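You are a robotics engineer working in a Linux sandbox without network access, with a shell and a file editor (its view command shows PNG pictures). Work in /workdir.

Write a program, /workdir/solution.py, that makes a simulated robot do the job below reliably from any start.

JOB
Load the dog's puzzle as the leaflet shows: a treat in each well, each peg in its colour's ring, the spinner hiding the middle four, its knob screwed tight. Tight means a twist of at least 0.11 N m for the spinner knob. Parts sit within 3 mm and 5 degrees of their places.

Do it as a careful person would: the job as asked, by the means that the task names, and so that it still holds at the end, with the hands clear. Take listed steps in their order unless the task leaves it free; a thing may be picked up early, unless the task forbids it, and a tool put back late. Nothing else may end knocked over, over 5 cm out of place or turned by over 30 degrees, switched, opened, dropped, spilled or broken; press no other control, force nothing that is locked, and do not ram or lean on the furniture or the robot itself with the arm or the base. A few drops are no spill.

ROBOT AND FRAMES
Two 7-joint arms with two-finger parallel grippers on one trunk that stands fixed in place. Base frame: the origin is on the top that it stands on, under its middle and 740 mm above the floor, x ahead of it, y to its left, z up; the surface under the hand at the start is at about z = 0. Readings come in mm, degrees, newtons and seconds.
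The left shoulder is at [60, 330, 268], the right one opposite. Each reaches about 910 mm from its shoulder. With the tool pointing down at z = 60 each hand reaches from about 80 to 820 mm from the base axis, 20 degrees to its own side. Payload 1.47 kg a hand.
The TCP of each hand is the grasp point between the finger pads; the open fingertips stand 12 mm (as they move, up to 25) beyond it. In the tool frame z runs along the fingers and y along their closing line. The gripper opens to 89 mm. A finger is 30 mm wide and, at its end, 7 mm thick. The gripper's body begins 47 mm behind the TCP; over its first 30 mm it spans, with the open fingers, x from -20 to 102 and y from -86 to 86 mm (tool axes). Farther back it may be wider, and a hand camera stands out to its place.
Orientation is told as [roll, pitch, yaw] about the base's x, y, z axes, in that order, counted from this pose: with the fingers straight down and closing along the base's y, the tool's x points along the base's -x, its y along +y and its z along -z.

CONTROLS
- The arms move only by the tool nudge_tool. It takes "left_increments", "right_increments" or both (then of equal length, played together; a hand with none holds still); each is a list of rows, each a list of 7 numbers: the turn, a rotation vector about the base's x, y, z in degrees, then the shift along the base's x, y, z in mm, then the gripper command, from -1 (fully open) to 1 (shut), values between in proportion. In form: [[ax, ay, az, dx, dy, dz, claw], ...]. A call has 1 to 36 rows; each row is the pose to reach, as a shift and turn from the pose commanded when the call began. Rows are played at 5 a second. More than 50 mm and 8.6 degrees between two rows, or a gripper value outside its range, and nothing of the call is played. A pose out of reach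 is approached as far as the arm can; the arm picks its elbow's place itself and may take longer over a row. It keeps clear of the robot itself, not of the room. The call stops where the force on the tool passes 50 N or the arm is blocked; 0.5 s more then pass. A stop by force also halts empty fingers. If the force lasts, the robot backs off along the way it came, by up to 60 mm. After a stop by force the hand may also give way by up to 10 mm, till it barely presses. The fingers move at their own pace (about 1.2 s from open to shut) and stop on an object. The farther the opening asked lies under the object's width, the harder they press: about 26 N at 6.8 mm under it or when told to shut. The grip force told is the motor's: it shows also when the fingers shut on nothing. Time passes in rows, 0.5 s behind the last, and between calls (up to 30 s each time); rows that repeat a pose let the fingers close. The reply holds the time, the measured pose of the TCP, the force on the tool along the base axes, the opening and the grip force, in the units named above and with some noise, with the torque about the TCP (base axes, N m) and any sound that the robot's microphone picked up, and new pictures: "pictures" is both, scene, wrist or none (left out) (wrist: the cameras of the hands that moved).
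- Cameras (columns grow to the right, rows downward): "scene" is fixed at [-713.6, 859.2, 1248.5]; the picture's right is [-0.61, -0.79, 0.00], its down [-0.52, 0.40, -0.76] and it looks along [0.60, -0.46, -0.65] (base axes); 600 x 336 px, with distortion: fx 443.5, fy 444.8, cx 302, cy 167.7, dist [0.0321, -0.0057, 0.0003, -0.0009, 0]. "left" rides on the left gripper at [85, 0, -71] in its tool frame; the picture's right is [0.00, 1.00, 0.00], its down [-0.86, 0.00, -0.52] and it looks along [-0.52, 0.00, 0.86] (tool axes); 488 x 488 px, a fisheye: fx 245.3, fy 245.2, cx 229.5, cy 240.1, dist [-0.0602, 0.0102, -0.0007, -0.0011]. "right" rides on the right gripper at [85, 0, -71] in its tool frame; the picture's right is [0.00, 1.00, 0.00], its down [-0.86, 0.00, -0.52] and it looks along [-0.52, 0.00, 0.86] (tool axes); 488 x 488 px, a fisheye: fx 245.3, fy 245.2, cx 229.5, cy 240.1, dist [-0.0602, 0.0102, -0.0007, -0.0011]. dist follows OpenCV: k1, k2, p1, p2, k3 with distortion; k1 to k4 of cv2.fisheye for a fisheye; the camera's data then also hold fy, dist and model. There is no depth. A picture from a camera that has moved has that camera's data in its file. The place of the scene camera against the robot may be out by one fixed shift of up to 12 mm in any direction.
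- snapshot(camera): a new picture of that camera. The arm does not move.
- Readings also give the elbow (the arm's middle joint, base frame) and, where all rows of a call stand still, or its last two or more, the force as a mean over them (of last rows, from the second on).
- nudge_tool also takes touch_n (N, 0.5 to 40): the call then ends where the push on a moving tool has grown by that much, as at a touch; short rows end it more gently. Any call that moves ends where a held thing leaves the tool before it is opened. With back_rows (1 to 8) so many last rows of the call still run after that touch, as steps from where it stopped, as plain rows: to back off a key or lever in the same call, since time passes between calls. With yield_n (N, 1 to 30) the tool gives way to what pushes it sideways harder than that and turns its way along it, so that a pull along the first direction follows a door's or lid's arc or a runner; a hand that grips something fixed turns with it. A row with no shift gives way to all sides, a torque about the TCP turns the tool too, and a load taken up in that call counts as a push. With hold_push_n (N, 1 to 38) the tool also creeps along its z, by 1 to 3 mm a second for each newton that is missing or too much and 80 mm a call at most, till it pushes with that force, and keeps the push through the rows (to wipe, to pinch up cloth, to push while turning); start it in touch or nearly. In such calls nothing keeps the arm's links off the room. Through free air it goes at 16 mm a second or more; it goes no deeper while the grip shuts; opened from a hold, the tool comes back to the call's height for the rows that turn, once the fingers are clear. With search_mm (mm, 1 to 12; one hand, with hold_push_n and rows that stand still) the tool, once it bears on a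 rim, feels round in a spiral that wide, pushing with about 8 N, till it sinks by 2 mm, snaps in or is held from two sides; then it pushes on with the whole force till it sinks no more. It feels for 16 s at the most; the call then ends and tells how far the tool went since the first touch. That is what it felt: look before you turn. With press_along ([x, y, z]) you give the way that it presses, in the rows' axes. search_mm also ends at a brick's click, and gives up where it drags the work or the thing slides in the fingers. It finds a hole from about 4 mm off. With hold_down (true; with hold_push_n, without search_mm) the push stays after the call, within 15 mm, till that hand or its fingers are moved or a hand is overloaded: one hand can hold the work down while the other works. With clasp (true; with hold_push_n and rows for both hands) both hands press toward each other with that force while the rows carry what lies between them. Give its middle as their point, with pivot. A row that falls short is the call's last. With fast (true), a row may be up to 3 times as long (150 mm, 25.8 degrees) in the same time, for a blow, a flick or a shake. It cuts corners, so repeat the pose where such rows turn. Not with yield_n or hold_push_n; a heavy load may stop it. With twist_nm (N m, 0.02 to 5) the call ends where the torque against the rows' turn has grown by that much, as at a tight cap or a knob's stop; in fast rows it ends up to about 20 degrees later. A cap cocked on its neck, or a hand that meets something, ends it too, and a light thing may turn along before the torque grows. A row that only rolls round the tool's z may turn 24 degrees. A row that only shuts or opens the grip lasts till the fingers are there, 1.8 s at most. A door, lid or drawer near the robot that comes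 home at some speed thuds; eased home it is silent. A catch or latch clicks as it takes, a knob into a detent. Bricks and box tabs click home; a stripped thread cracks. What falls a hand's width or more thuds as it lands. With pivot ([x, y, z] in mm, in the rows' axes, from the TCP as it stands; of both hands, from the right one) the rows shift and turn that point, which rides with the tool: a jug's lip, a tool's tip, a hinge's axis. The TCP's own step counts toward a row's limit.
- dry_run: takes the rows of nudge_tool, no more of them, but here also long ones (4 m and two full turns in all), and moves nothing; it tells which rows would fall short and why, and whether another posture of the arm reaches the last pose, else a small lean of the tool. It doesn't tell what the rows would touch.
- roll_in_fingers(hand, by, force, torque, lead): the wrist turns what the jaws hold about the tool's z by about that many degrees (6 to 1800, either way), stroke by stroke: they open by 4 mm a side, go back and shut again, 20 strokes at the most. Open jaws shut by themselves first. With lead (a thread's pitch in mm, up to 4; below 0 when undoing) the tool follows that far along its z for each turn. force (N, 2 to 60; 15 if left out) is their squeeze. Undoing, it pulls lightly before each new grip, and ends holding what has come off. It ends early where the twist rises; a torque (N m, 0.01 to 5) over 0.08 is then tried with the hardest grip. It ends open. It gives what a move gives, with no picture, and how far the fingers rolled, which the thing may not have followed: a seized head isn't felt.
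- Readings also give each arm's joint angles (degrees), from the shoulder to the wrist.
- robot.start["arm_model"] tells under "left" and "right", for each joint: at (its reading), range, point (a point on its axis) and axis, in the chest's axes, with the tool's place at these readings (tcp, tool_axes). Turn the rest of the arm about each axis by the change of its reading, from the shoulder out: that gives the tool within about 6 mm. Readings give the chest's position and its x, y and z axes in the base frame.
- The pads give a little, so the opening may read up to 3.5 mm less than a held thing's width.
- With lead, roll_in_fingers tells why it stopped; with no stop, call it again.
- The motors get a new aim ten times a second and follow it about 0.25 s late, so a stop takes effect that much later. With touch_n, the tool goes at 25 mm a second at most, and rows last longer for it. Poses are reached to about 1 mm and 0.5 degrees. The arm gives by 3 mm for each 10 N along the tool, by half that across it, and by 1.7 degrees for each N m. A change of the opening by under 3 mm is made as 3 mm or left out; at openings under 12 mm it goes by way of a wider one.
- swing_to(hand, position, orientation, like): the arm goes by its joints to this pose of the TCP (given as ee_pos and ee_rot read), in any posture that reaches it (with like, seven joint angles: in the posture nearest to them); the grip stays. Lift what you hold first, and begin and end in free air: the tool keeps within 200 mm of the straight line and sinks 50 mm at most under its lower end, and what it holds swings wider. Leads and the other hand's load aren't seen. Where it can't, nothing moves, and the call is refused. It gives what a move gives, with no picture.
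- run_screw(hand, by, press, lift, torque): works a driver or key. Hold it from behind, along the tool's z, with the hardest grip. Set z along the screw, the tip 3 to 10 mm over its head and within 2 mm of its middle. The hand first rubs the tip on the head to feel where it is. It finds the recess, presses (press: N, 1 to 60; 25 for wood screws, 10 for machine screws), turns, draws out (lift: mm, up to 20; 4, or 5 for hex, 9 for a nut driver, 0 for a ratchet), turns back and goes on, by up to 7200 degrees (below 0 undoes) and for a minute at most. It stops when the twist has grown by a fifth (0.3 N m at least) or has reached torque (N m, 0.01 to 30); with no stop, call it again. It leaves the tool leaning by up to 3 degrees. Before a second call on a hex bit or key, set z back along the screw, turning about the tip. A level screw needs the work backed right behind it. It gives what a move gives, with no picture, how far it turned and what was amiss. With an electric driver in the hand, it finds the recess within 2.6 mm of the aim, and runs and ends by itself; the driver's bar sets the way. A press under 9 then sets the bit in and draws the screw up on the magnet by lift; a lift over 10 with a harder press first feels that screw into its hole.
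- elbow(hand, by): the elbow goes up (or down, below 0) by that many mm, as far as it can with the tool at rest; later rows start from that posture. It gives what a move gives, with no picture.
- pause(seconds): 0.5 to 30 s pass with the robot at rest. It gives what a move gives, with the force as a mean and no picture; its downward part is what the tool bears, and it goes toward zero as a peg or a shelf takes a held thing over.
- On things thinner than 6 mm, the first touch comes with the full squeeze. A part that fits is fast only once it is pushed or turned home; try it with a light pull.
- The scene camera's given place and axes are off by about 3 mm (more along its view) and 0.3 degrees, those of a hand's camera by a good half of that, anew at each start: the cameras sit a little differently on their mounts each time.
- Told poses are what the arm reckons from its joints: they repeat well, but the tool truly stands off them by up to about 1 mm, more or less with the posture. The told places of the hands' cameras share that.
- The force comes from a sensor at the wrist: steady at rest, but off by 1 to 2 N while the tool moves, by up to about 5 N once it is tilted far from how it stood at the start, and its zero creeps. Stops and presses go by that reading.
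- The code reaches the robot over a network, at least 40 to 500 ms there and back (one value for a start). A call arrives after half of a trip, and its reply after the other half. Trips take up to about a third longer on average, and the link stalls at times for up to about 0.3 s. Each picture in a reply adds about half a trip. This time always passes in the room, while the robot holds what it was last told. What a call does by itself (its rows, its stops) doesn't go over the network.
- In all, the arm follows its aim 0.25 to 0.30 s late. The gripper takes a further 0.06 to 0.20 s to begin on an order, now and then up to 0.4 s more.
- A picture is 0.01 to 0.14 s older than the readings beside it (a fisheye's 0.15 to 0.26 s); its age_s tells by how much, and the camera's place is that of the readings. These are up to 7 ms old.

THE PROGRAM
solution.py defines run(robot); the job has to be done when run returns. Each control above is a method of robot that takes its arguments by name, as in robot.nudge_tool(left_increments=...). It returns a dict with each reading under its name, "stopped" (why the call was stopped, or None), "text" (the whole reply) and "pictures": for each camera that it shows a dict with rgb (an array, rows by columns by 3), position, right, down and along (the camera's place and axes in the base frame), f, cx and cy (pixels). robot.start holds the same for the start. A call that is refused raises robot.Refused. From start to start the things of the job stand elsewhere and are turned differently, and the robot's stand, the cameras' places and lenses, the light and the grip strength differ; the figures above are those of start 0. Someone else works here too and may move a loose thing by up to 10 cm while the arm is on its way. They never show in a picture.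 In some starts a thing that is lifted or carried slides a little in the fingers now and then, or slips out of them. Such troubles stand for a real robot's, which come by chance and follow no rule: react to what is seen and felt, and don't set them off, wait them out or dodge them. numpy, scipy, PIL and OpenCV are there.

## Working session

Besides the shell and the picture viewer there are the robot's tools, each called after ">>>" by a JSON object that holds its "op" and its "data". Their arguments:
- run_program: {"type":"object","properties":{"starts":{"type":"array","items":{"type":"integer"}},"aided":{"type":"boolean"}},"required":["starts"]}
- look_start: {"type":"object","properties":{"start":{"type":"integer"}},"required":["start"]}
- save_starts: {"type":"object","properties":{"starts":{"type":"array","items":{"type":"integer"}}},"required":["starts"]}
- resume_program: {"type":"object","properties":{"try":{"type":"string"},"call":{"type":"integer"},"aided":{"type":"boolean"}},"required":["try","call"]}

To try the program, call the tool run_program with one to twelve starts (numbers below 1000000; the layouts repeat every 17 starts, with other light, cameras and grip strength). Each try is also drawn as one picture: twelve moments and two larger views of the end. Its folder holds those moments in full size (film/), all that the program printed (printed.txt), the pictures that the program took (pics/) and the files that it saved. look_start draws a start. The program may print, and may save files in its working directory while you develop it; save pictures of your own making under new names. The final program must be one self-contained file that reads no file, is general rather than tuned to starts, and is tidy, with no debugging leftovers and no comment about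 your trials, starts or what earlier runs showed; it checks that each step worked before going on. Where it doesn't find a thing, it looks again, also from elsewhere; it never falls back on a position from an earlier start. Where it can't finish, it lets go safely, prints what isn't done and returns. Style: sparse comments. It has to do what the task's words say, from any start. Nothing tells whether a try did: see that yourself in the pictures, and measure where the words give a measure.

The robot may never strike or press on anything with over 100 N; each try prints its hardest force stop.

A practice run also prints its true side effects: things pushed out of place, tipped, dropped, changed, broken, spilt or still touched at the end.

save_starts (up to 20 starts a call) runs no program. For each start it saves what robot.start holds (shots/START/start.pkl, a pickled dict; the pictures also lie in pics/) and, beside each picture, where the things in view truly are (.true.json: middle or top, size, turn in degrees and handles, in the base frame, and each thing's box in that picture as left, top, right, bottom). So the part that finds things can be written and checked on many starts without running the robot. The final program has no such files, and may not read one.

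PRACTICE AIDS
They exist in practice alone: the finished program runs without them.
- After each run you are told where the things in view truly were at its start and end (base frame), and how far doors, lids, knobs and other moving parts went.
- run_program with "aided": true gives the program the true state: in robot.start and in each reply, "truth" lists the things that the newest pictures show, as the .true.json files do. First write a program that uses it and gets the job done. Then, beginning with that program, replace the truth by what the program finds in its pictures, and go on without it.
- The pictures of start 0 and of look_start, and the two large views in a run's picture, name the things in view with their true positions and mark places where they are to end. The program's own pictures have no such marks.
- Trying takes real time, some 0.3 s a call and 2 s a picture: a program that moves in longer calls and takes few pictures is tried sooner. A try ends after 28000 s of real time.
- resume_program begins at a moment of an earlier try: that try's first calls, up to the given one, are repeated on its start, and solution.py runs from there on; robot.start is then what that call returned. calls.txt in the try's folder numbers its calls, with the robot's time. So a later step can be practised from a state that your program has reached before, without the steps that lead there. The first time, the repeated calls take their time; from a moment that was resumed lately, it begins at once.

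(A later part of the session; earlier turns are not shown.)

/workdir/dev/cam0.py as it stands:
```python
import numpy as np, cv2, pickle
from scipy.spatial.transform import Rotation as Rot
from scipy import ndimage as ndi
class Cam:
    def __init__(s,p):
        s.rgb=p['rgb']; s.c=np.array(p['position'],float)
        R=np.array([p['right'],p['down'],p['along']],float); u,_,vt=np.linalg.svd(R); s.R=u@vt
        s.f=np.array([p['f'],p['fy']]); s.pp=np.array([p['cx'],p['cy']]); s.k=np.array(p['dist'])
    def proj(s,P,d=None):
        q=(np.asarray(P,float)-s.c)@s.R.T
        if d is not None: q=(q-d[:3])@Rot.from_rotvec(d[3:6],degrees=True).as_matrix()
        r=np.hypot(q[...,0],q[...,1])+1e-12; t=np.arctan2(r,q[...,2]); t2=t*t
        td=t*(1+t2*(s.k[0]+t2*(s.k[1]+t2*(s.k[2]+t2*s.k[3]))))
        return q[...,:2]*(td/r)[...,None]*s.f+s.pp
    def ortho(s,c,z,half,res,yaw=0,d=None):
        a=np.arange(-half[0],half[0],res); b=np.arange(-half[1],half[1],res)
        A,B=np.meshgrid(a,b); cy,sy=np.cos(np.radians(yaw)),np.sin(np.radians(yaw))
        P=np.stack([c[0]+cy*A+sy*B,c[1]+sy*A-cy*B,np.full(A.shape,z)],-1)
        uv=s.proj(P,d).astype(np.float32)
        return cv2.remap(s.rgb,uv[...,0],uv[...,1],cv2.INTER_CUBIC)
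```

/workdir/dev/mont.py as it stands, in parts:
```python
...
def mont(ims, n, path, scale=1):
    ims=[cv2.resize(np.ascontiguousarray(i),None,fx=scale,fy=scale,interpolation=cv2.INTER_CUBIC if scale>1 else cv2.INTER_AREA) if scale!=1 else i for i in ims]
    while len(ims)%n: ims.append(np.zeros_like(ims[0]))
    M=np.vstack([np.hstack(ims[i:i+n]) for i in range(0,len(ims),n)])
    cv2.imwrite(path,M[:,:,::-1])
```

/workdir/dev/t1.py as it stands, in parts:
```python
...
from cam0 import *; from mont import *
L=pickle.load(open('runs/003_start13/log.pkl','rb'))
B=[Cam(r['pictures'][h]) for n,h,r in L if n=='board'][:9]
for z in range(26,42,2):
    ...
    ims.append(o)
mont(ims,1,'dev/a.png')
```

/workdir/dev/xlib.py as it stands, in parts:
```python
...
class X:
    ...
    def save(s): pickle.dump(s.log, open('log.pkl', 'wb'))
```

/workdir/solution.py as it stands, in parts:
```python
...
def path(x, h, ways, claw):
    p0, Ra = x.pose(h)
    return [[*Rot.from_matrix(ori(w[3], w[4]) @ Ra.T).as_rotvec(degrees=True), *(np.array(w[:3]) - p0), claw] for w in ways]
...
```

>>> {"op": "run_program", "data": {"starts": [11]}}

```text
start 11: the program ran to its end; ended at 62 s after 57 calls; force stops 0; side effects: none; picture: runs/004_start11/film.png
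truly, at the start (base frame, mm): dog puzzle board middle [345.0, -256.0, 39.0], turned -91.0 degrees; dog treat middle [134.0, 121.0, 12.0], turned -62.0 degrees; dog treat middle [157.0, 71.0, 12.0], turned -62.0 degrees; dog treat middle [188.0, 22.0, 12.0], turned -62.0 degrees; dog treat middle [213.0, -32.0, 12.0], turned -62.0 degrees; dog treat middle [186.0, 147.0, 12.0], turned -62.0 degrees; dog treat middle [209.0, 97.0, 12.0], turned -62.0 degrees; dog treat middle [238.0, 50.0, 12.0], turned -62.0 degrees; dog treat middle [263.0, -2.0, 12.0], turned -62.0 degrees; puzzle peg middle [426.0, -542.0, 26.0], turned -6.0 degrees; puzzle peg middle [310.0, -481.0, 26.0], turned -131.0 degrees; puzzle peg middle [164.0, -261.0, 26.0], turned -141.0 degrees; puzzle peg middle [514.0, -233.0, 26.0], turned 37.0 degrees; clover spinner middle [540.0, 54.0, 14.0], turned -179.0 degrees; spinner knob middle [539.0, -369.0, 10.0], turned 145.0 degrees; leaflet middle [684.0, -265.0, 133.0], turned -90.0 degrees
truly, at the end (base frame, mm): dog puzzle board middle [345.0, -256.0, 39.0], turned -91.0 degrees; dog treat middle [134.0, 121.0, 12.0], turned -62.0 degrees; dog treat middle [157.0, 71.0, 12.0], turned -62.0 degrees; dog treat middle [188.0, 22.0, 12.0], turned -62.0 degrees; dog treat middle [213.0, -32.0, 12.0], turned -62.0 degrees; dog treat middle [186.0, 147.0, 12.0], turned -62.0 degrees; dog treat middle [209.0, 97.0, 12.0], turned -62.0 degrees; dog treat middle [238.0, 50.0, 12.0], turned -62.0 degrees; dog treat middle [263.0, -2.0, 12.0], turned -62.0 degrees; puzzle peg middle [426.0, -542.0, 26.0], turned -6.0 degrees; puzzle peg middle [310.0, -481.0, 26.0], turned -131.0 degrees; puzzle peg middle [164.0, -261.0, 26.0], turned -141.0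 degrees; puzzle peg middle [514.0, -233.0, 26.0], turned 37.0 degrees; clover spinner middle [540.0, 54.0, 14.0], turned -179.0 degrees; spinner knob middle [539.0, -369.0, 10.0], turned 145.0 degrees; treat tin middle [199.0, 59.0, 5.0], turned -62.0 degrees
.4, 107.9, 53.7] [-50.1, 605.1, 242.0] None 45.1 ["left joints allow a turn about the tool's z of:[150.0, -150.0]"]
MOVE [180. 330.  60. 180.  15.] [179.8, 329.2, 59.8] [-0.3, -15.2, -180.0] [52.6, -98.4, -75.9, 176.5, -64.5, 109.1, 52.1] [-76.9, 593.0, 238.1] None 46.2 ["left joints allow a turn about the tool's z of:[40.0, -40.0]"]
MOVE [170. 330.  60. 180.  15.] [169.8, 330.6, 59.9] [0.1, -14.9, 179.9] [47.4, -99.2, -74.7, 178.9, -63.5, 109.4, 49.2] [-99.9, 579.0, 235.0] None 47.3 ["left joints allow a turn about the tool's z of:[10.0, -10.0]"]
MOVE [160. 330.  60. 180.  15.] [166.3, 330.9, 59.9] [0.1, -14.8, 179.9] [45.9, -99.7, -74.4, 179.7, -63.2, 109.9, 48.4] [-106.0, 574.0, 233.2] None 48.4 ["left joints allow a turn about the tool's z of:[10.0, 0.0]"]
MOVE [380. 330. 160. 180.   0.] [380.4, 329.8, 160.1] [0.1, -0.4, -179.9] [86.6, -85.4, -64.4, 145.0, -65.7, 100.6, 55.0] [89.9, 623.0, 314.2] None 51.2 ["left joints allow a turn about the tool's z of:[240.0, -170.0]"]
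MOVE [350. 100. 160. 180.   0.] [349.3, 99.1, 160.1] [-0.3, 0.0, -179.7] [126.7, -68.4, -70.7, 137.4, -61.5, 86.7, 87.1] [258.9, 513.9, 392.1] None 53.3 ["left joints allow a turn about the tool's z of:[270.0, -120.0]"]
MOVE [300. 330. 160. 180.   0.] [299.8, 330.9, 160.0] [0.6, 0.3, 179.8] [75.5, -95.5, -56.2, 158.5, -59.8, 106.3, 56.8] [29.0, 625.9, 269.1] None 55.4 ["left joints allow a turn about the tool's z of:[240.0, -210.0]"]
t: 60.7
left_ee_pos: [260.2, 330.4, 159.8]
left_ee_rot: [0.0, 0.2, -179.8]
left_force: [0.3, -0.2, 0.1]
left_ft_torque: [0.02, 0.04, 0.01]
left_opening: 44.0
left_gripper_force: 0.0
left_joint angles: [94.8, -62.1, -57.0, 154.4, 130.5, -77.6, -106.8]
left_elbow: [124.9, 571.0, 430.0]
right_ee_pos: [393.0, -537.5, 252.7]
right_ee_rot: [0.0, 0.0, 0.0]
right_force: [0.5, 0.0, -0.2]
right_ft_torque: [-0.01, 0.05, 0.0]
right_opening: 88.8
right_gripper_force: 0.1
right_joint angles: [-55.7, -17.0, 21.5, 129.0, 6.6, 67.0, 142.4]
right_elbow: [54.1, -286.9, 563.0]
chest position: [0.0, -0.1, 268.1]
chest axes: [[1.0, -0.0001, 0.0], [0.0001, 1.0, 0.0], [0.0, 0.0, 1.0]]
refused it found no way there; nothing moved
left hand would fall short: row 14, 15, 16, 17 (row 14: the arm would meet the robot's body; short by 8.0 mm and 0.0 degrees; no clear posture reaches the last pose from here)
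left hand would fall short: row 13, 14, 15, 16, 17 (row 13: the arm would meet the robot's body; short by 9.0 mm and 0.0 degrees; no clear posture reaches the last pose from here)
```

```bash
cd /workdir; sed -e 's/ (1 is at the shoulder)//; s/ degrees about the base axes//; s/no clear posture reaches the last pose from here/NOPOST/; s/left joints allow a turn about the tool.s z of//' runs/004_start11/printed.txt | cut -c1-230 | head -56
```

```text
MOVE [380. 330. 160.   0.   0.] [379.1, 330.5, 159.6] [-0.1, 0.1, -0.1] [14.9, -25.4, -14.9, 152.5, -7.8, 52.5, -173.9] [-14.1, 364.1, 555.0] None 3.0 [":[50.0, -360.0]"]
MOVE [380. 330. 160.   0.   0.] [380.9, 330.3, 159.8] [0.0, 0.1, -0.1] [15.0, -24.9, -14.8, 152.1, -7.9, 52.4, -173.7] [-11.1, 363.1, 555.0] None 4.1 [":[50.0, -360.0]"]
0 0 100 0.67 (row 8: the arm would meet the robot's body; short by 9.0 mm and 0.0 degrees; NOPOST)
0 0 34 0.72 (row 6: the arm would meet the robot's body; short by 6.0 mm and 0.0 degrees; NOPOST)
0 -10 100 0.8 (row 10: the arm would meet the robot's body; short by 11.0 mm and 0.0 degrees; NOPOST)
0 -10 34 1.54 (row 9: the arm would meet the robot's body; short by 6.0 mm and 0.0 degrees; NOPOST)
0 -20 100 0.72 (row 12: the arm would meet the robot's body; short by 10.0 mm and 0.0 degrees; NOPOST)
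0 -20 34 0.68 (row 11: the arm would meet the robot's body; short by 6.0 mm and 0.0 degrees; NOPOST)
0 -30 100 0.74 (row 14: the arm would meet the robot's body; short by 10.0 mm and 0.0 degrees; NOPOST)
0 -30 34 0.73 (row 13: the arm would meet the robot's body; short by 5.0 mm and 0.0 degrees; NOPOST)
MOVE [380. 330. 160.  45.   0.] [379.8, 328.9, 160.6] [0.1, -0.1, 45.3] [7.6, -24.7, -7.2, 152.4, -4.0, 52.3, -131.2] [-14.1, 345.9, 555.8] None 9.0 [":[90.0, -360.0]"]
45 0 100 0.64 (row 12: joint 2, 4 at its end; short by 10.0 mm and 0.0 degrees; NOPOST)
45 0 34 0.66 (row 8: joint 4 at its end; short by 10.0 mm and 0.0 degrees; NOPOST)
MOVE [380. 330. 160.  90.   0.] [380.4, 330.0, 159.6] [0.2, -0.1, 90.1] [0.3, -24.3, -0.3, 152.3, -0.2, 52.1, -89.7] [-13.0, 331.0, 557.1] None 11.8 [":[140.0, -320.0]"]
90 0 100 1.22 (row 11: the arm would meet the robot's body; short by 7.0 mm and 0.0 degrees; NOPOST)
90 0 34 0.61 (row 8: joint 4 at its end; short by 10.0 mm and 0.0 degrees; NOPOST)
MOVE [380. 330. 160. 135.   0.] [379.2, 330.3, 159.7] [-0.2, -0.1, 134.8] [-7.0, -24.9, 7.0, 152.7, 3.5, 52.0, -48.0] [-15.1, 313.9, 556.1] None 14.6 [":[180.0, -270.0]"]
135 0 100 0.72 (row 12: joint 2, 4 at its end; short by 10.0 mm and 0.0 degrees; NOPOST)
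135 0 34 0.69 (row 8: joint 4 at its end; short by 10.0 mm and 0.0 degrees; NOPOST)
MOVE [380. 330. 160. 180.   0.] [380.4, 330.1, 160.3] [-0.1, -0.1, -180.0] [-16.3, -25.3, 16.1, 152.1, 8.5, 52.7, -6.8] [-12.0, 293.9, 555.0] None 17.4 [":[230.0, -230.0]"]
180 0 100 1.27 (row 12: joint 2, 4 at its end; short by 11.0 mm and 0.0 degrees; NOPOST)
180 0 34 0.61 (row 8: joint 4 at its end; short by 10.0 mm and 0.0 degrees; NOPOST)
180 10 100 0.64 (row 15: the arm would meet the robot's body; short by 10.0 mm and 0.0 degrees; NOPOST)
180 10 34 0.72 (row 12: the arm would meet the robot's body; short by 4.0 mm and 0.0 degrees; NOPOST)
180 20 100 0.79 (row 16: the arm would meet the robot's body; short by 13.0 mm and 0.0 degrees; NOPOST)
180 20 34 0.8 (row 16: the arm would meet the robot's body; short by 8.0 mm and 0.0 degrees; NOPOST)
MOVE [380. 330. 160. 225.   0.] [380.0, 330.3, 160.1] [0.2, 0.1, -134.8] [-23.8, -26.7, 23.3, 152.4, 13.0, 53.0, 34.5] [-13.0, 275.0, 551.1] None 21.6 [":[270.0, -180.0]"]
225 0 100 0.6 (row 12: joint 2, 4 at its end; short by 10.0 mm and 0.0 degrees; NOPOST)
225 0 34 0.64 (row 7: the arm would meet the robot's body; short by 8.0 mm and 0.0 degrees; NOPOST)
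MOVE [380. 330. 160. 270.   0.] [380.5, 330.0, 159.9] [0.0, 0.0, -90.2] [-31.7, -28.2, 31.0, 151.8, 17.4, 54.1, 75.6] [-9.9, 255.0, 548.0] None 24.5 [":[320.0, -140.0]"]
270 0 100 1.21 (row 11: the arm would meet the robot's body; short by 5.0 mm and 0.0 degrees; NOPOST)
270 0 34 0.71 (row 7: the arm would meet the robot's body; short by 10.0 mm and 0.0 degrees; NOPOST)
MOVE [380. 330. 160. 180.   0.] [379.8, 329.6, 160.1] [-0.2, 0.1, -180.0] [-15.1, -25.4, 15.0, 152.5, 7.9, 52.3, -6.2] [-13.7, 296.0, 554.0] None 28.5 [":[230.0, -230.0]"]
MOVE [280. 330.  60. 180.   0.] [279.9, 330.2, 59.7] [0.2, -0.1, -179.8] [-9.6, -33.7, 14.2, 177.8, 13.6, 36.0, -8.7] [-55.9, 296.9, 540.1] None 30.2 [":[220.0, -90.0]"]
MOVE [240. 330.  60. 180.   0.] [239.9, 329.5, 60.2] [0.4, 0.2, -180.0] [36.1, -70.5, -61.4, 181.2, -61.5, 69.5, 37.2] [-129.0, 525.0, 389.0] None 32.5 [":[160.0, -140.0]"]
MOVE [220. 330.  60. 180.   0.] [227.0, 330.2, 60.4] [-0.2, 0.1, 179.7] [46.1, -110.4, -79.3, 181.1, -79.1, 110.2, 47.0] [-94.9, 565.9, 175.1] None 34.0 [":[150.0, -120.0]"]
MOVE [200. 330.  60. 180.   0.] [224.4, 330.3, 60.1] [-0.3, 0.0, 179.8] [46.3, -115.5, -81.0, 181.4, -80.6, 115.5, 47.5] [-87.1, 560.2, 148.9] None 35.1 [":[150.0, -120.0]"]
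MOVE [180. 330.  60. 180.   0.] [223.1, 330.3, 61.3] [-0.2, -0.7, 179.7] [47.5, -115.3, -80.2, 180.8, -79.5, 115.8, 48.3] [-83.0, 563.1, 150.9] None 36.2 [":[150.0, -120.0]"]
MOVE [170. 330.  60. 180.   0.] [221.7, 330.2, 61.2] [-0.2, -0.6, 179.7] [46.9, -115.4, -80.2, 181.2, -79.3, 115.9, 48.0] [-85.9, 561.0, 150.0] None 37.3 [":[150.0, -120.0]"]
MOVE [380. 330. 160. 180.   0.] [380.6, 329.4, 160.3] [-0.3, 0.0, -179.9] [88.2, -88.2, -63.8, 145.0, -67.2, 103.4, 56.4] [98.0, 623.1, 299.9] None 39.9 [":[240.0, -170.0]"]
MOVE [280. 330.  60. 180.  15.] [279.4, 330.8, 59.8] [0.3, -15.0, -179.9] [76.7, -92.9, -80.8, 157.5, -69.8, 104.4, 56.9] [43.1, 626.9, 262.1] None 41.6 [":[230.0, -160.0]"]
MOVE [240. 330.  60. 180.  15.] [240.8, 329.7, 60.1] [0.0, -14.8, 180.0] [68.9, -94.6, -79.3, 165.0, -68.5, 105.7, 56.5] [3.0, 622.0, 253.8] None 42.7 [":[230.0, -200.0]"]
MOVE [220. 330.  60. 180.  15.] [219.2, 329.7, 60.0] [-0.2, -15.2, 180.0] [64.1, -94.9, -78.4, 168.8, -67.1, 106.2, 55.5] [-22.0, 616.0, 252.9] None 44.0 [":[230.0, -190.0]"]
MOVE [200. 330.  60. 180.  15.] [200.9, 330.3, 60.1] [0.1, -14.7, 179.9] [58.2, -97.4, -77.4, 172.7, -66.4, 107.9, 53.7] [-50.1, 605.1, 242.0] None 45.1 [":[150.0, -150.0]"]
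MOVE [180. 330.  60. 180.  15.] [179.8, 329.2, 59.8] [-0.3, -15.2, -180.0] [52.6, -98.4, -75.9, 176.5, -64.5, 109.1, 52.1] [-76.9, 593.0, 238.1] None 46.2 [":[40.0, -40.0]"]
MOVE [170. 330.  60. 180.  15.] [169.8, 330.6, 59.9] [0.1, -14.9, 179.9] [47.4, -99.2, -74.7, 178.9, -63.5, 109.4, 49.2] [-99.9, 579.0, 235.0] None 47.3 [":[10.0, -10.0]"]
MOVE [160. 330.  60. 180.  15.] [166.3, 330.9, 59.9] [0.1, -14.8, 179.9] [45.9, -99.7, -74.4, 179.7, -63.2, 109.9, 48.4] [-106.0, 574.0, 233.2] None 48.4 [":[10.0, 0.0]"]
MOVE [380. 330. 160. 180.   0.] [380.4, 329.8, 160.1] [0.1, -0.4, -179.9] [86.6, -85.4, -64.4, 145.0, -65.7, 100.6, 55.0] [89.9, 623.0, 314.2] None 51.2 [":[240.0, -170.0]"]
MOVE [350. 100. 160. 180.   0.] [349.3, 99.1, 160.1] [-0.3, 0.0, -179.7] [126.7, -68.4, -70.7, 137.4, -61.5, 86.7, 87.1] [258.9, 513.9, 392.1] None 53.3 [":[270.0, -120.0]"]
MOVE [300. 330. 160. 180.   0.] [299.8, 330.9, 160.0] [0.6, 0.3, 179.8] [75.5, -95.5, -56.2, 158.5, -59.8, 106.3, 56.8] [29.0, 625.9, 269.1] None 55.4 [":[240.0, -210.0]"]
t: 60.7
left_ee_pos: [260.2, 330.4, 159.8]
left_ee_rot: [0.0, 0.2, -179.8]
left_force: [0.3, -0.2, 0.1]
left_ft_torque: [0.02, 0.04, 0.01]
left_opening: 44.0
```

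```bash
cd /workdir; cat > dev/t2.py <<'EOF'
import sys; sys.path.insert(0,'dev')
from cam0 import *; from mont import *
from scipy.optimize import least_squares
np.set_printoptions(precision=2,suppress=True,linewidth=160)
L=pickle.load(open('runs/003_start13/log.pkl','rb'))
B=[Cam(r['pictures'][h]) for n,h,r in L if n=='board'][:9]
A=np.linspace(0,2*np.pi,48,endpoint=False); U=np.stack([np.cos(A),np.sin(A),0*A],-1)
def model(p):
    x,y,yaw,z,a,b,ro,m,rm,hx,hy=p[:11]
    P=[];N=[]
    for sx in(-1,1):
        for sy in(-1,1):
            P.append([sx*a,sy*b,0]+ro*U);N.append(U)
            P.append([sx*m,sy*m,0]+rm*U);N.append(U)
    R=Rot.from_euler('z',yaw,degrees=True).as_matrix()
    return np.vstack(P)@R.T+[x,y,z],np.vstack(N)@R.T
def edges(c,P,N,d,rng):
    uv=c.proj(P,d); T=np.cross(N,[0,0,1]); t=c.proj(P+.1*T,d)-uv; t/=np.linalg.norm(t,axis=1)[:,None]
    n=np.stack([t[:,1],-t[:,0]],1); n*=np.sign(((c.proj(P+.1*N,d)-uv)*n).sum(1))[:,None]
    s=np.arange(-rng,rng+.01,.25); Q=(uv[:,None]+s[None,:,None]*n[:,None]).astype(np.float32)
    im=cv2.GaussianBlur(c.rgb.astype(np.float32),(0,0),.7)
    f=lambda Q:np.stack([ndi.map_coordinates(im[...,k],[Q[...,1],Q[...,0]],order=1) for k in range(3)],-1)
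    a=f(Q-.75*n[:,None]);b=f(Q+.75*n[:,None]); g=ndi.gaussian_filter1d(np.linalg.norm(a-b,axis=-1),2,axis=1)
    k=g.argmax(1); ok=(k>0)&(k<len(s)-1)&(g.max(1)>12)&(np.minimum(a,b).max(-1)[np.arange(len(k)),k]>45)&(np.linalg.norm(uv-c.pp,axis=1)<235)
    k=np.clip(k,1,len(s)-2); i=np.arange(len(k)); off=(g[i,k-1]-g[i,k+1])/(2*(g[i,k-1]-2*g[i,k]+g[i,k+1])-1e-9)
    return uv+(s[k]+.25*off)[:,None]*n,n,ok
p=np.array([275,-14,-93.3,36,113,52,32,33,22,0,0, 0,0,0,0,0,0.]); 
p[11]=-2
per=np.zeros((len(B),3))
for rng in(7,5,3,2,2,2):
    P,N=model(p); E=[edges(c,P,N,p[11:17],rng) for c in B]
    def res(v):
        q=v[:17]; pe=v[17:].reshape(-1,3); P,_=model(q)
        r=[((c.proj(P-pe[i],q[11:17])-e)*n).sum(1)[ok] for i,(c,(e,n,ok)) in enumerate(zip(B,E))]
        return np.concatenate(r+[q[9:11],[(q[13])*1.0],v[17:]*3])
    o=least_squares(res,np.r_[p,per.ravel()],loss='cauchy',f_scale=.5); p=o.x[:17]; per=o.x[17:].reshape(-1,3)
    print(p,np.median(np.abs(o.fun)),len(o.fun))
print(per)
np.save('dev/p13.npy',p)
EOF
python3 dev/t2.py
```

```text
[275.54 -14.77 -93.11  36.89 112.86  51.91  31.35  32.94  21.81  -0.     0.     1.66  -0.12  -0.01  -0.04   0.24  -0.1 ] 0.2688013734220842 2764
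[275.55 -14.76 -93.1   36.96 112.96  51.95  31.71  32.93  22.2    0.     0.     1.38   0.22  -0.01   0.07   0.35  -0.07] 0.14571184325840486 3038
[275.56 -14.76 -93.1   36.98 112.98  51.96  31.72  32.93  22.2   -0.     0.     1.36   0.29  -0.01   0.09   0.36  -0.07] 0.14332951442630523 3142
[275.56 -14.76 -93.1   36.99 112.99  51.96  31.72  32.93  22.2   -0.    -0.     1.36   0.33  -0.01   0.1    0.36  -0.07] 0.14231952437325526 3137
[275.56 -14.76 -93.1   36.99 112.99  51.96  31.72  32.93  22.2    0.     0.     1.36   0.33  -0.01   0.1    0.36  -0.07] 0.14225459719603498 3137
[275.56 -14.76 -93.1   36.99 112.99  51.96  31.72  32.93  22.2   -0.    -0.     1.36   0.33  -0.01   0.1    0.36  -0.07] 0.14225741675717635 3137
[[ 0.22 -0.14  0.09]
 [ 0.04  0.03 -0.12]
 [ 0.02 -0.18  0.72]
 [-0.34  0.03 -0.18]
 [-0.17  0.17 -0.02]
 [-0.    0.09  0.02]
 [-0.3  -0.2   0.08]
 [ 0.05  0.09  0.28]
 [ 0.04 -0.03 -0.19]]
```

```bash
cd /workdir; cat > dev/t3.py <<'EOF'
import sys; sys.path.insert(0,'dev')
from cam0 import *; from mont import *
from scipy.optimize import least_squares
np.set_printoptions(precision=2,suppress=True,linewidth=160)
L=pickle.load(open('runs/003_start13/log.pkl','rb'))
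p=np.load('dev/p13.npy'); d=p[11:17].copy(); d[1]-=0.5; d[2]+=0.85   # board top at 36
def cams(name): return [Cam(r['pictures'][h]) for n,h,r in L if n==name]
def side(c,xy,z0,z1,half,res,d):
    v=np.array(xy)-c.c[:2]; v/=np.linalg.norm(v); t=np.array([v[1],-v[0]])
    A,Z=np.meshgrid(np.arange(-half,half,res),np.arange(z1,z0,-res))
    P=np.stack([xy[0]+t[0]*A,xy[1]+t[1]*A,Z],-1); uv=c.proj(P,d).astype(np.float32)
    o=cv2.remap(c.rgb,uv[...,0],uv[...,1],cv2.INTER_CUBIC); o=(255*(o/255)**.7).astype(np.uint8)
    for z in range(int(np.ceil(z0/5)*5),z1,5):
        y=int((z1-z)/res); cv2.line(o,(0,y),(20 if z%10 else 40,y),(255,255,0),1)
        if z%10==0: cv2.putText(o,str(z),(42,y+4),0,.45,(255,255,0),1)
    for a in range(-half,half,5):
        x=int((a+half)/res); cv2.line(o,(x,0),(x,10 if a%10 else 25),(255,255,0),1)
    return o
d=p[11:17]
B=cams('board'); P=cams('peg'); K=cams('knob')
ims=[side(P[2],[300.3,-352.3],-20,70,30,.125,d),side(P[3],[300.3,-352.3],-20,70,30,.125,d),side(B[8],p[:2],10,100,30,.125,d),side(K[3],[422.4,-243.3],-30,60,30,.125,d)]
mont(ims,4,'dev/a.png')
EOF
python3 dev/t3.py
```

```text
(no output)
```

View /workdir/dev/a.png

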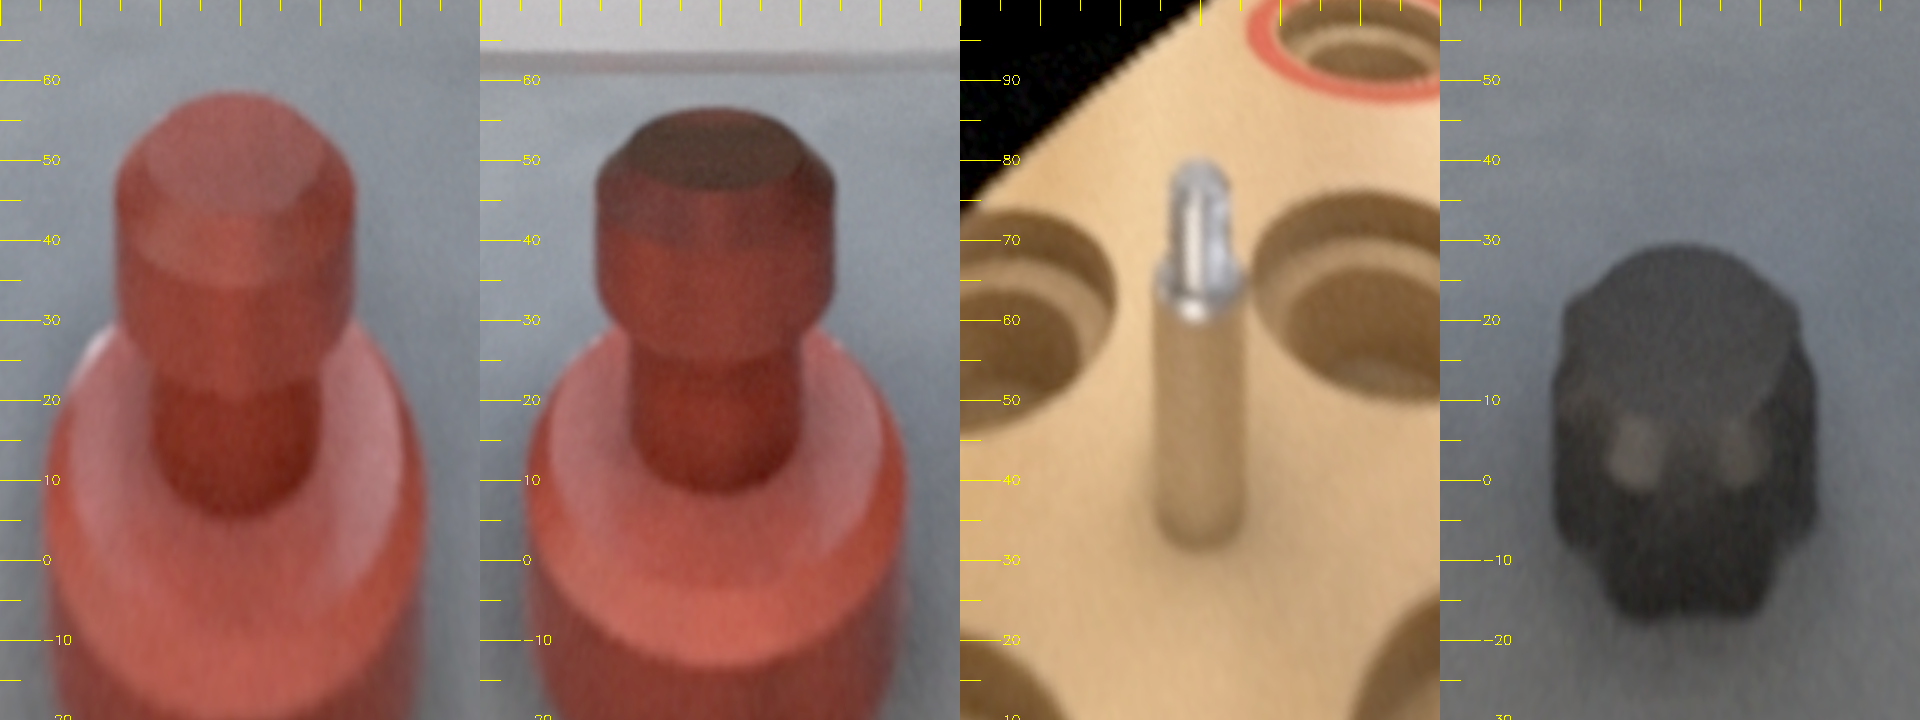

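```bash
cd /workdir; cat > dev/t4.py <<'EOF'
import sys; sys.path.insert(0,'dev')
from cam0 import *; from mont import *
from scipy.optimize import least_squares
np.set_printoptions(precision=2,suppress=True,linewidth=160)
L=pickle.load(open('runs/003_start13/log.pkl','rb'))
p=np.load('dev/p13.npy'); d=p[11:17].copy()
def cams(name): return [Cam(r['pictures'][h]) for n,h,r in L if n==name]
A=np.linspace(0,2*np.pi,60,endpoint=False); U=np.stack([np.cos(A),np.sin(A),0*A],-1)
def edges(c,P,N,d,rng,thr=6):
    uv=c.proj(P,d); T=np.cross(N,[0,0,1]); t=c.proj(P+.1*T,d)-uv; t/=np.linalg.norm(t,axis=1)[:,None]
    n=np.stack([t[:,1],-t[:,0]],1)
    s=np.arange(-rng,rng+.01,.25); Q=(uv[:,None]+s[None,:,None]*n[:,None]).astype(np.float32)
    im=cv2.GaussianBlur(c.rgb.astype(np.float32),(0,0),.7)
    f=lambda Q:np.stack([ndi.map_coordinates(im[...,k],[Q[...,1],Q[...,0]],order=1) for k in range(3)],-1)
    a=f(Q-.75*n[:,None]);b=f(Q+.75*n[:,None]); g=ndi.gaussian_filter1d(np.linalg.norm(a-b,axis=-1),2,axis=1)
    k=g.argmax(1); ok=(k>0)&(k<len(s)-1)&(g.max(1)>thr)&(np.linalg.norm(uv-c.pp,axis=1)<235)
    k=np.clip(k,1,len(s)-2); i=np.arange(len(k)); off=(g[i,k-1]-g[i,k+1])/(2*(g[i,k-1]-2*g[i,k]+g[i,k+1])-1e-9)
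    return uv+(s[k]+.25*off)[:,None]*n,n,ok
def visible(c,P,ctrs,prof,hole):
    t=np.arange(1,70,.5); v=c.c-P; v/=np.linalg.norm(v,axis=1)[:,None]; Q=P[:,None]+t[None,:,None]*v[:,None]
    z=Q[...,2]; o=np.argsort(prof[:,1],kind='stable'); r=np.interp(z,prof[o,1]+np.arange(len(o))*1e-4,prof[o,0],left=0 if not hole else 999,right=0 if not hole else 999)
    q=np.linalg.norm(Q[...,:2]-ctrs[:,None],axis=-1)
    return ((q<r+.1) if hole else (q>r-.1)).all(1)
def fit(C,ctrs,circ,prof,d,hole=False,rngs=(4,3,2,2,1.5),freed=False,name='',fixxy=False):
    v=np.r_[np.ravel(ctrs),np.ravel(circ),d].astype(float); n=len(ctrs); v0=v.copy()
    def mod(v):
        X=v[:2*n].reshape(-1,2); K=v[2*n:-6].reshape(-1,2)
        P=np.vstack([[x[0],x[1],z]+r*U for x in X for r,z in K]); return P,np.tile(U,(n*len(K),1)),np.repeat(X,len(K)*len(U),0),K
    for rng in rngs:
        P,N,X,K=mod(v); E=[]
        for c in C:
            e,nn,ok=edges(c,P,N,v[-6:],rng); E.append((e,nn,ok&visible(c,P,X,np.array(prof(K)),hole)))
        def res(w):
            P=mod(w)[0]
            return np.concatenate([((c.proj(P,w[-6:])-e)*nn).sum(1)[ok] for c,(e,nn,ok) in zip(C,E)]+[(w[-6:]-d)*(np.array([1,1,1,5,5,5]) if freed else 100),(w-v0)*.1])
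        o=least_squares(res,v,loss='cauchy',f_scale=.5); v=o.x
    print(name,v[:2*n],'\n',v[2*n:-6].reshape(-1,2).tolist().__repr__()[:0],np.round(v[2*n:-6].reshape(-1,2),2).tolist(),v[-6:],np.median(np.abs(o.fun)))
    ims=[]; P=mod(v)[0]
    for c,(e,nn,ok) in zip(C,E):
        u=c.proj(P,v[-6:]); m=u[:len(u)//n].mean(0); M=np.array([[3,0,180-3*m[0]],[0,3,180-3*m[1]]]); im=cv2.warpAffine(c.rgb,M,(360,360),flags=cv2.INTER_CUBIC)
        for q in u[ok]: cv2.circle(im,tuple(np.round(3*(q-m)+180).astype(int)),0,(0,255,255),-1)
        ims.append(im)
    return ims,v
B=cams('board')
Rb=Rot.from_euler('z',p[2],degrees=True).as_matrix()[:2,:2]
out=[]
im,_=fit(cams('peg')[1:5],[[300.3,-352.3]],[[22,1],[23,12.5],[20,17],[10.5,17],[15,34],[15,47],[11,52]],lambda K:K,d,name='peg'); out+=im
im,_=fit([B[i] for i in(1,2,3,4,6,7)],[p[:2]+Rb@[a*33,b*33] for a in(1,-1) for b in(-1,1)],[[16.5,8],[16.5,29],[22.2,29],[22.2,37]],lambda K:K,d,hole=True,name='mid'); out+=[im[0],im[4]]
im,_=fit([B[i] for i in(2,3,7,8,6)],[p[:2]+Rb@[a*113,b*52] for a in(1,-1) for b in(-1,1)],[[16.5,5],[16.5,25],[23.5,25],[23.7,37]],lambda K:K,d,hole=True,name='corner'); out+=[im[0],im[2]]
im,v=fit(cams('treat')[:4],[[276,366],[271,421],[218,359]],[[13,4],[13,20],[7.5,20.01]],lambda K:K,np.zeros(6),freed=True,rngs=(6,4,3,2,2),name='treat'); out+=im[1:3]
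dl=v[-6:]
im,v=fit(cams('spinner')[:5],[[493,381]],[[25,6.5],[16,6.5],[16,28],[6.5,28.01]],lambda K:K,dl,freed=True,rngs=(5,4,3,2,2),name='hub'); out+=im[1:3]
c=v[:2]
im,v=fit(cams('spinner')[:5],[c+46.7*np.array([np.cos(a),np.sin(a)]) for a in np.radians(73+45+90*np.arange(4))],[[26,0],[26,5]],lambda K:K,v[-6:],rngs=(8,5,4,3,2,2),name='leaf')
X=v[:8].reshape(4,2); print(X.mean(0),np.linalg.norm(X-X.mean(0),axis=1),np.degrees(np.arctan2(*(X-X.mean(0)).T[::-1])))
mont(out,4,'dev/a.png')
EOF
python3 dev/t4.py
```

```text
peg [ 299.63 -351.77] 
  [[22.45, 2.48], [22.84, 16.39], [19.87, 19.55], [10.5, 17.0], [14.66, 37.11], [14.78, 48.21], [10.92, 52.29]] [ 1.36  0.33 -0.01  0.1   0.36  0.11] 0.21489681303400882
mid [240.93 -45.84 306.9  -49.49 244.55  20.1  310.54  16.51] 
  [[16.7, 7.89], [16.47, 25.83], [22.3, 36.24], [22.3, 36.24]] [ 1.35  0.2  -0.01  0.1   0.36 -0.02] 0.22123243188550384
corner [ 217.49 -124.6   321.65 -130.46  229.83  101.47  334.05   95.94] 
  [[17.46, 8.89], [16.5, 27.34], [23.5, 25.0], [23.53, 37.98]] [ 1.36  0.33 -1.6  -0.15  0.36 -0.02] 0.30079220201646106
treat [257.13 365.62 252.15 420.42 199.22 358.58] 
  [[12.74, 33.5], [12.98, 44.85], [7.08, 47.45]] [  0.08  -0.05 -33.8    0.1    0.18   0.06] 0.11246481878627818
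hub [498.96 379.92] 
  [[22.3, 20.91], [14.36, 4.51], [18.01, 37.67], [9.02, 30.01]] [  0.09  -0.08 -33.79  -3.01   0.21   0.03] 0.4577152897534286
leaf [452.87 421.71 433.24 358.93 495.92 339.18 515.74 402.01] 
  [[25.99, 35.22], [25.99, 35.22]] [  0.09  -0.08 -33.79  -0.03   0.21   0.03] 0.18172899805643972
[474.44 380.46] [46.55 46.49 46.54 46.58] [ 117.6  -152.42  -62.51   27.56]
```

View /workdir/dev/a.png

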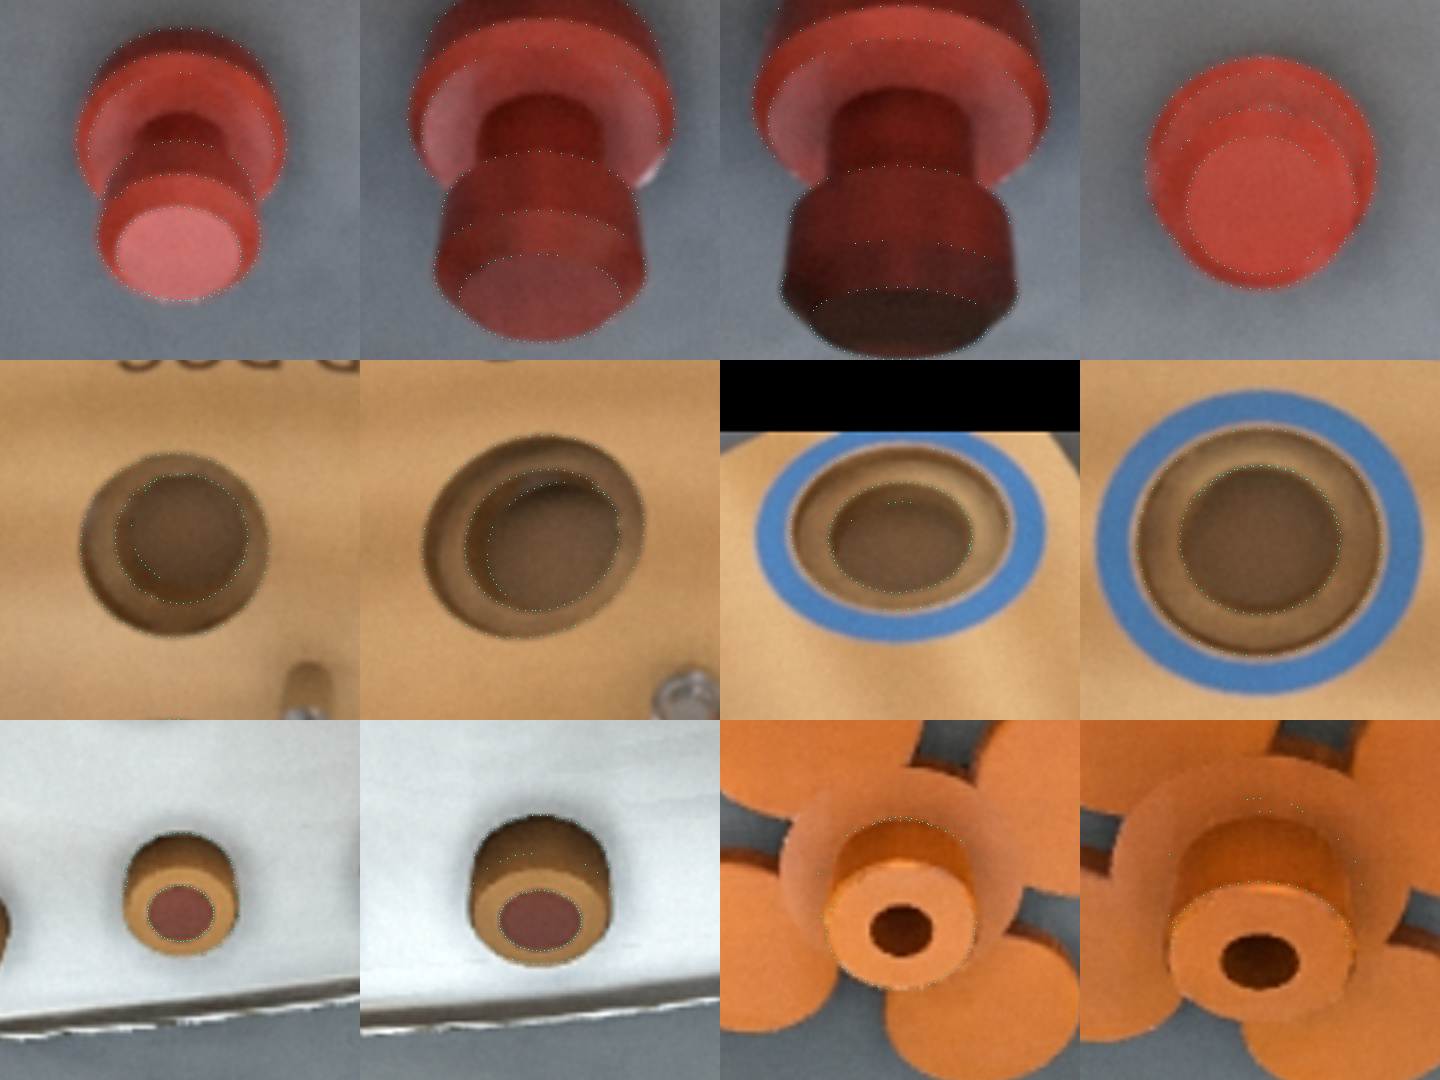

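```bash
cd /workdir; python3 - <<'EOF'
s=open('dev/t4.py').read()
s=s[:s.index("im,_=fit(cams('peg')")]+'''
dl=np.array([0,0,0,0,.2,0.])
im,v=fit(cams('spinner')[:5],[np.array([494,380.5])+46.5*np.array([np.cos(a),np.sin(a)]) for a in np.radians(72.5+45+90*np.arange(4))],[[26,0],[26,5]],lambda K:K,dl,rngs=(6,4,3,2,2),name='leaf')
X=v[:8].reshape(4,2); c=X.mean(0)
for circ in ([[6.5,28]],[[16,28]],[[15,28]],[[27,7]],[[25,7]]):
    im,v=fit(cams('spinner')[:4],[c],circ,lambda K:[[1,0],[1,1]],dl,rngs=(3,3,2,2,2),name='hub')
'''
s=s.replace("*(np.array([1,1,1,5,5,5]) if freed else 100)","*1e-3").replace("v=o.x\n","v=o.x; v[-6:]=d\n").replace("c.proj(P,w[-6:])","c.proj(P,d)")
exec(s)
EOF
cat > dev/t5.py <<'EOF'
import sys,json; sys.path.insert(0,'dev')
from cam0 import *
import colorsys
np.set_printoptions(precision=2,suppress=True,linewidth=160)
S={}
for s in range(17):
    D=pickle.load(open(f'shots/{s}/start.pkl','rb'))
    for h in('left','right'):
        c=Cam(D['pictures'][h]); T=json.load(open(f'shots/{s}/pics/000_{h}.true.json'))['things']
        b=[t for t in T if 'board' in t['name']][0]
        o=c.ortho([350,c.c[1]],0,(170,250),5).reshape(-1,3).astype(float); o=o[(o.max(1)>40)&(o[:,0]<o[:,2]*1.1)]; tab=np.median(o,0)
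        S.setdefault('table_raw',[]).append(tab)
        def add(n,P):
            uv=c.proj(P)
            if np.linalg.norm(uv-c.pp)<200 and uv[1]<270:
                x,y=np.round(uv).astype(int); col=c.rgb[y-1:y+2,x-1:x+2].reshape(-1,3).mean(0)/tab*[112,118,126]
                if n=='peg': n+=str(int((colorsys.rgb_to_hsv(*col)[0]*360+20)%360//50))
                S.setdefault(n,[]).append(col)
        R=Rot.from_euler('z',b['yaw'],degrees=True).as_matrix(); o=np.r_[b['centre'][:2],0]
        for n,q in dict(wood=(0,75,36),wood2=(70,0,36),wood3=(-60,-70,36),rr=(-141,52,36),ry=(141,52,36),rg=(-141,-52,36),rb=(141,-52,36),well=(33,33,36)).items(): add(n[:4],o+R@q)
        for t in T:
            x,y,_=t['centre']
            if 'peg' in t['name']: add('peg',[x,y,51]); add('peg',[x,y,25])
            if 'knob' in t['name']: add('knob',[x,y,19])
            if 'dog treat' in t['name']: add('tred',[x,y,20])
            if 'clover' in t['name']: a=np.radians(t['yaw']+45); add('spin',[x+46*np.cos(a),y+46*np.sin(a),5])
for n,v in sorted(S.items()):
    v=np.array(v); H=np.array([colorsys.rgb_to_hsv(*x) for x in v]); H[:,0]=(H[:,0]*360+30)%360-30
    print(n,len(v),np.median(v,0).round(),'H',np.percentile(H[:,0],[0,10,50,90,100]).round(),'S',np.percentile(H[:,1],[0,10,50,90,100]),'V',np.percentile(H[:,2],[0,50,100]).round())
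EOF
python3 dev/t5.py
```

```text
leaf [470.34 421.58 450.71 358.74 513.47 339.02 533.28 401.92] 
  [[26.0, 6.19], [26.0, 6.19]] [0.  0.  0.  0.  0.2 0. ] 0.17070317589981773
hub [492.15 380.19] 
  [[6.4, 26.67]] [0.  0.  0.  0.  0.2 0. ] 0.13649551549353317
hub [491.92 379.96] 
  [[15.7, 25.81]] [0.  0.  0.  0.  0.2 0. ] 0.3639798838634236
hub [491.89 379.96] 
  [[15.7, 25.84]] [0.  0.  0.  0.  0.2 0. ] 0.3573169331515331
hub [492.11 380.24] 
  [[27.97, 6.82]] [0.  0.  0.  0.  0.2 0. ] 0.17528057942608533
hub [494.92 378.98] 
  [[25.33, -0.03]] [0.  0.  0.  0.  0.2 0. ] 0.43647870731583926
knob 16 [64. 64. 68.] H [  5. 224. 234. 297. 311.] S [0.02 0.02 0.05 0.09 0.12] V [50. 68. 83.]
peg0 31 [175.  75.  63.] H [1. 3. 6. 7. 8.] S [0.45 0.52 0.65 0.76 0.78] V [107. 175. 206.]
peg1 34 [222. 179.  70.] H [40. 40. 42. 44. 54.] S [0.51 0.6  0.7  0.82 0.86] V [126. 222. 252.]
peg2 36 [ 95. 152.  90.] H [111. 113. 115. 121. 125.] S [0.3  0.33 0.41 0.49 0.53] V [ 80. 152. 165.]
peg4 44 [ 80. 124. 181.] H [210. 212. 213. 214. 215.] S [0.47 0.48 0.56 0.63 0.66] V [ 92. 181. 205.]
rb 21 [106. 127. 159.] H [-29. 195. 217. 220. 222.] S [0.04 0.1  0.34 0.51 0.53] V [135. 162. 181.]
rg 13 [108. 149.  83.] H [ 72.  84.  92. 104. 108.] S [0.35 0.38 0.44 0.46 0.49] V [130. 149. 164.]
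rr 18 [195.  89.  66.] H [ 8.  9. 12. 15. 21.] S [0.51 0.59 0.67 0.69 0.71] V [174. 195. 208.]
ry 22 [217. 174.  67.] H [38. 40. 43. 45. 52.] S [0.41 0.62 0.69 0.72 0.75] V [180. 217. 233.]
spin 27 [224. 128.  68.] H [20. 22. 23. 25. 25.] S [0.62 0.63 0.7  0.79 0.8 ] V [166. 224. 234.]
table_raw 34 [110. 116. 118.] H [-30.  27. 199. 210. 240.] S [0.01 0.02 0.06 0.15 0.22] V [ 93. 119. 158.]
tred 96 [114.  68.  58.] H [ 5.  7. 10. 15. 21.] S [0.38 0.42 0.49 0.53 0.59] V [ 94. 114. 134.]
well 27 [95. 71. 46.] H [27. 28. 30. 31. 31.] S [0.4  0.45 0.51 0.62 0.65] V [ 72.  95. 113.]
wood 69 [202. 158. 109.] H [30. 31. 32. 33. 39.] S [0.35 0.43 0.47 0.49 0.51] V [177. 202. 222.]
```

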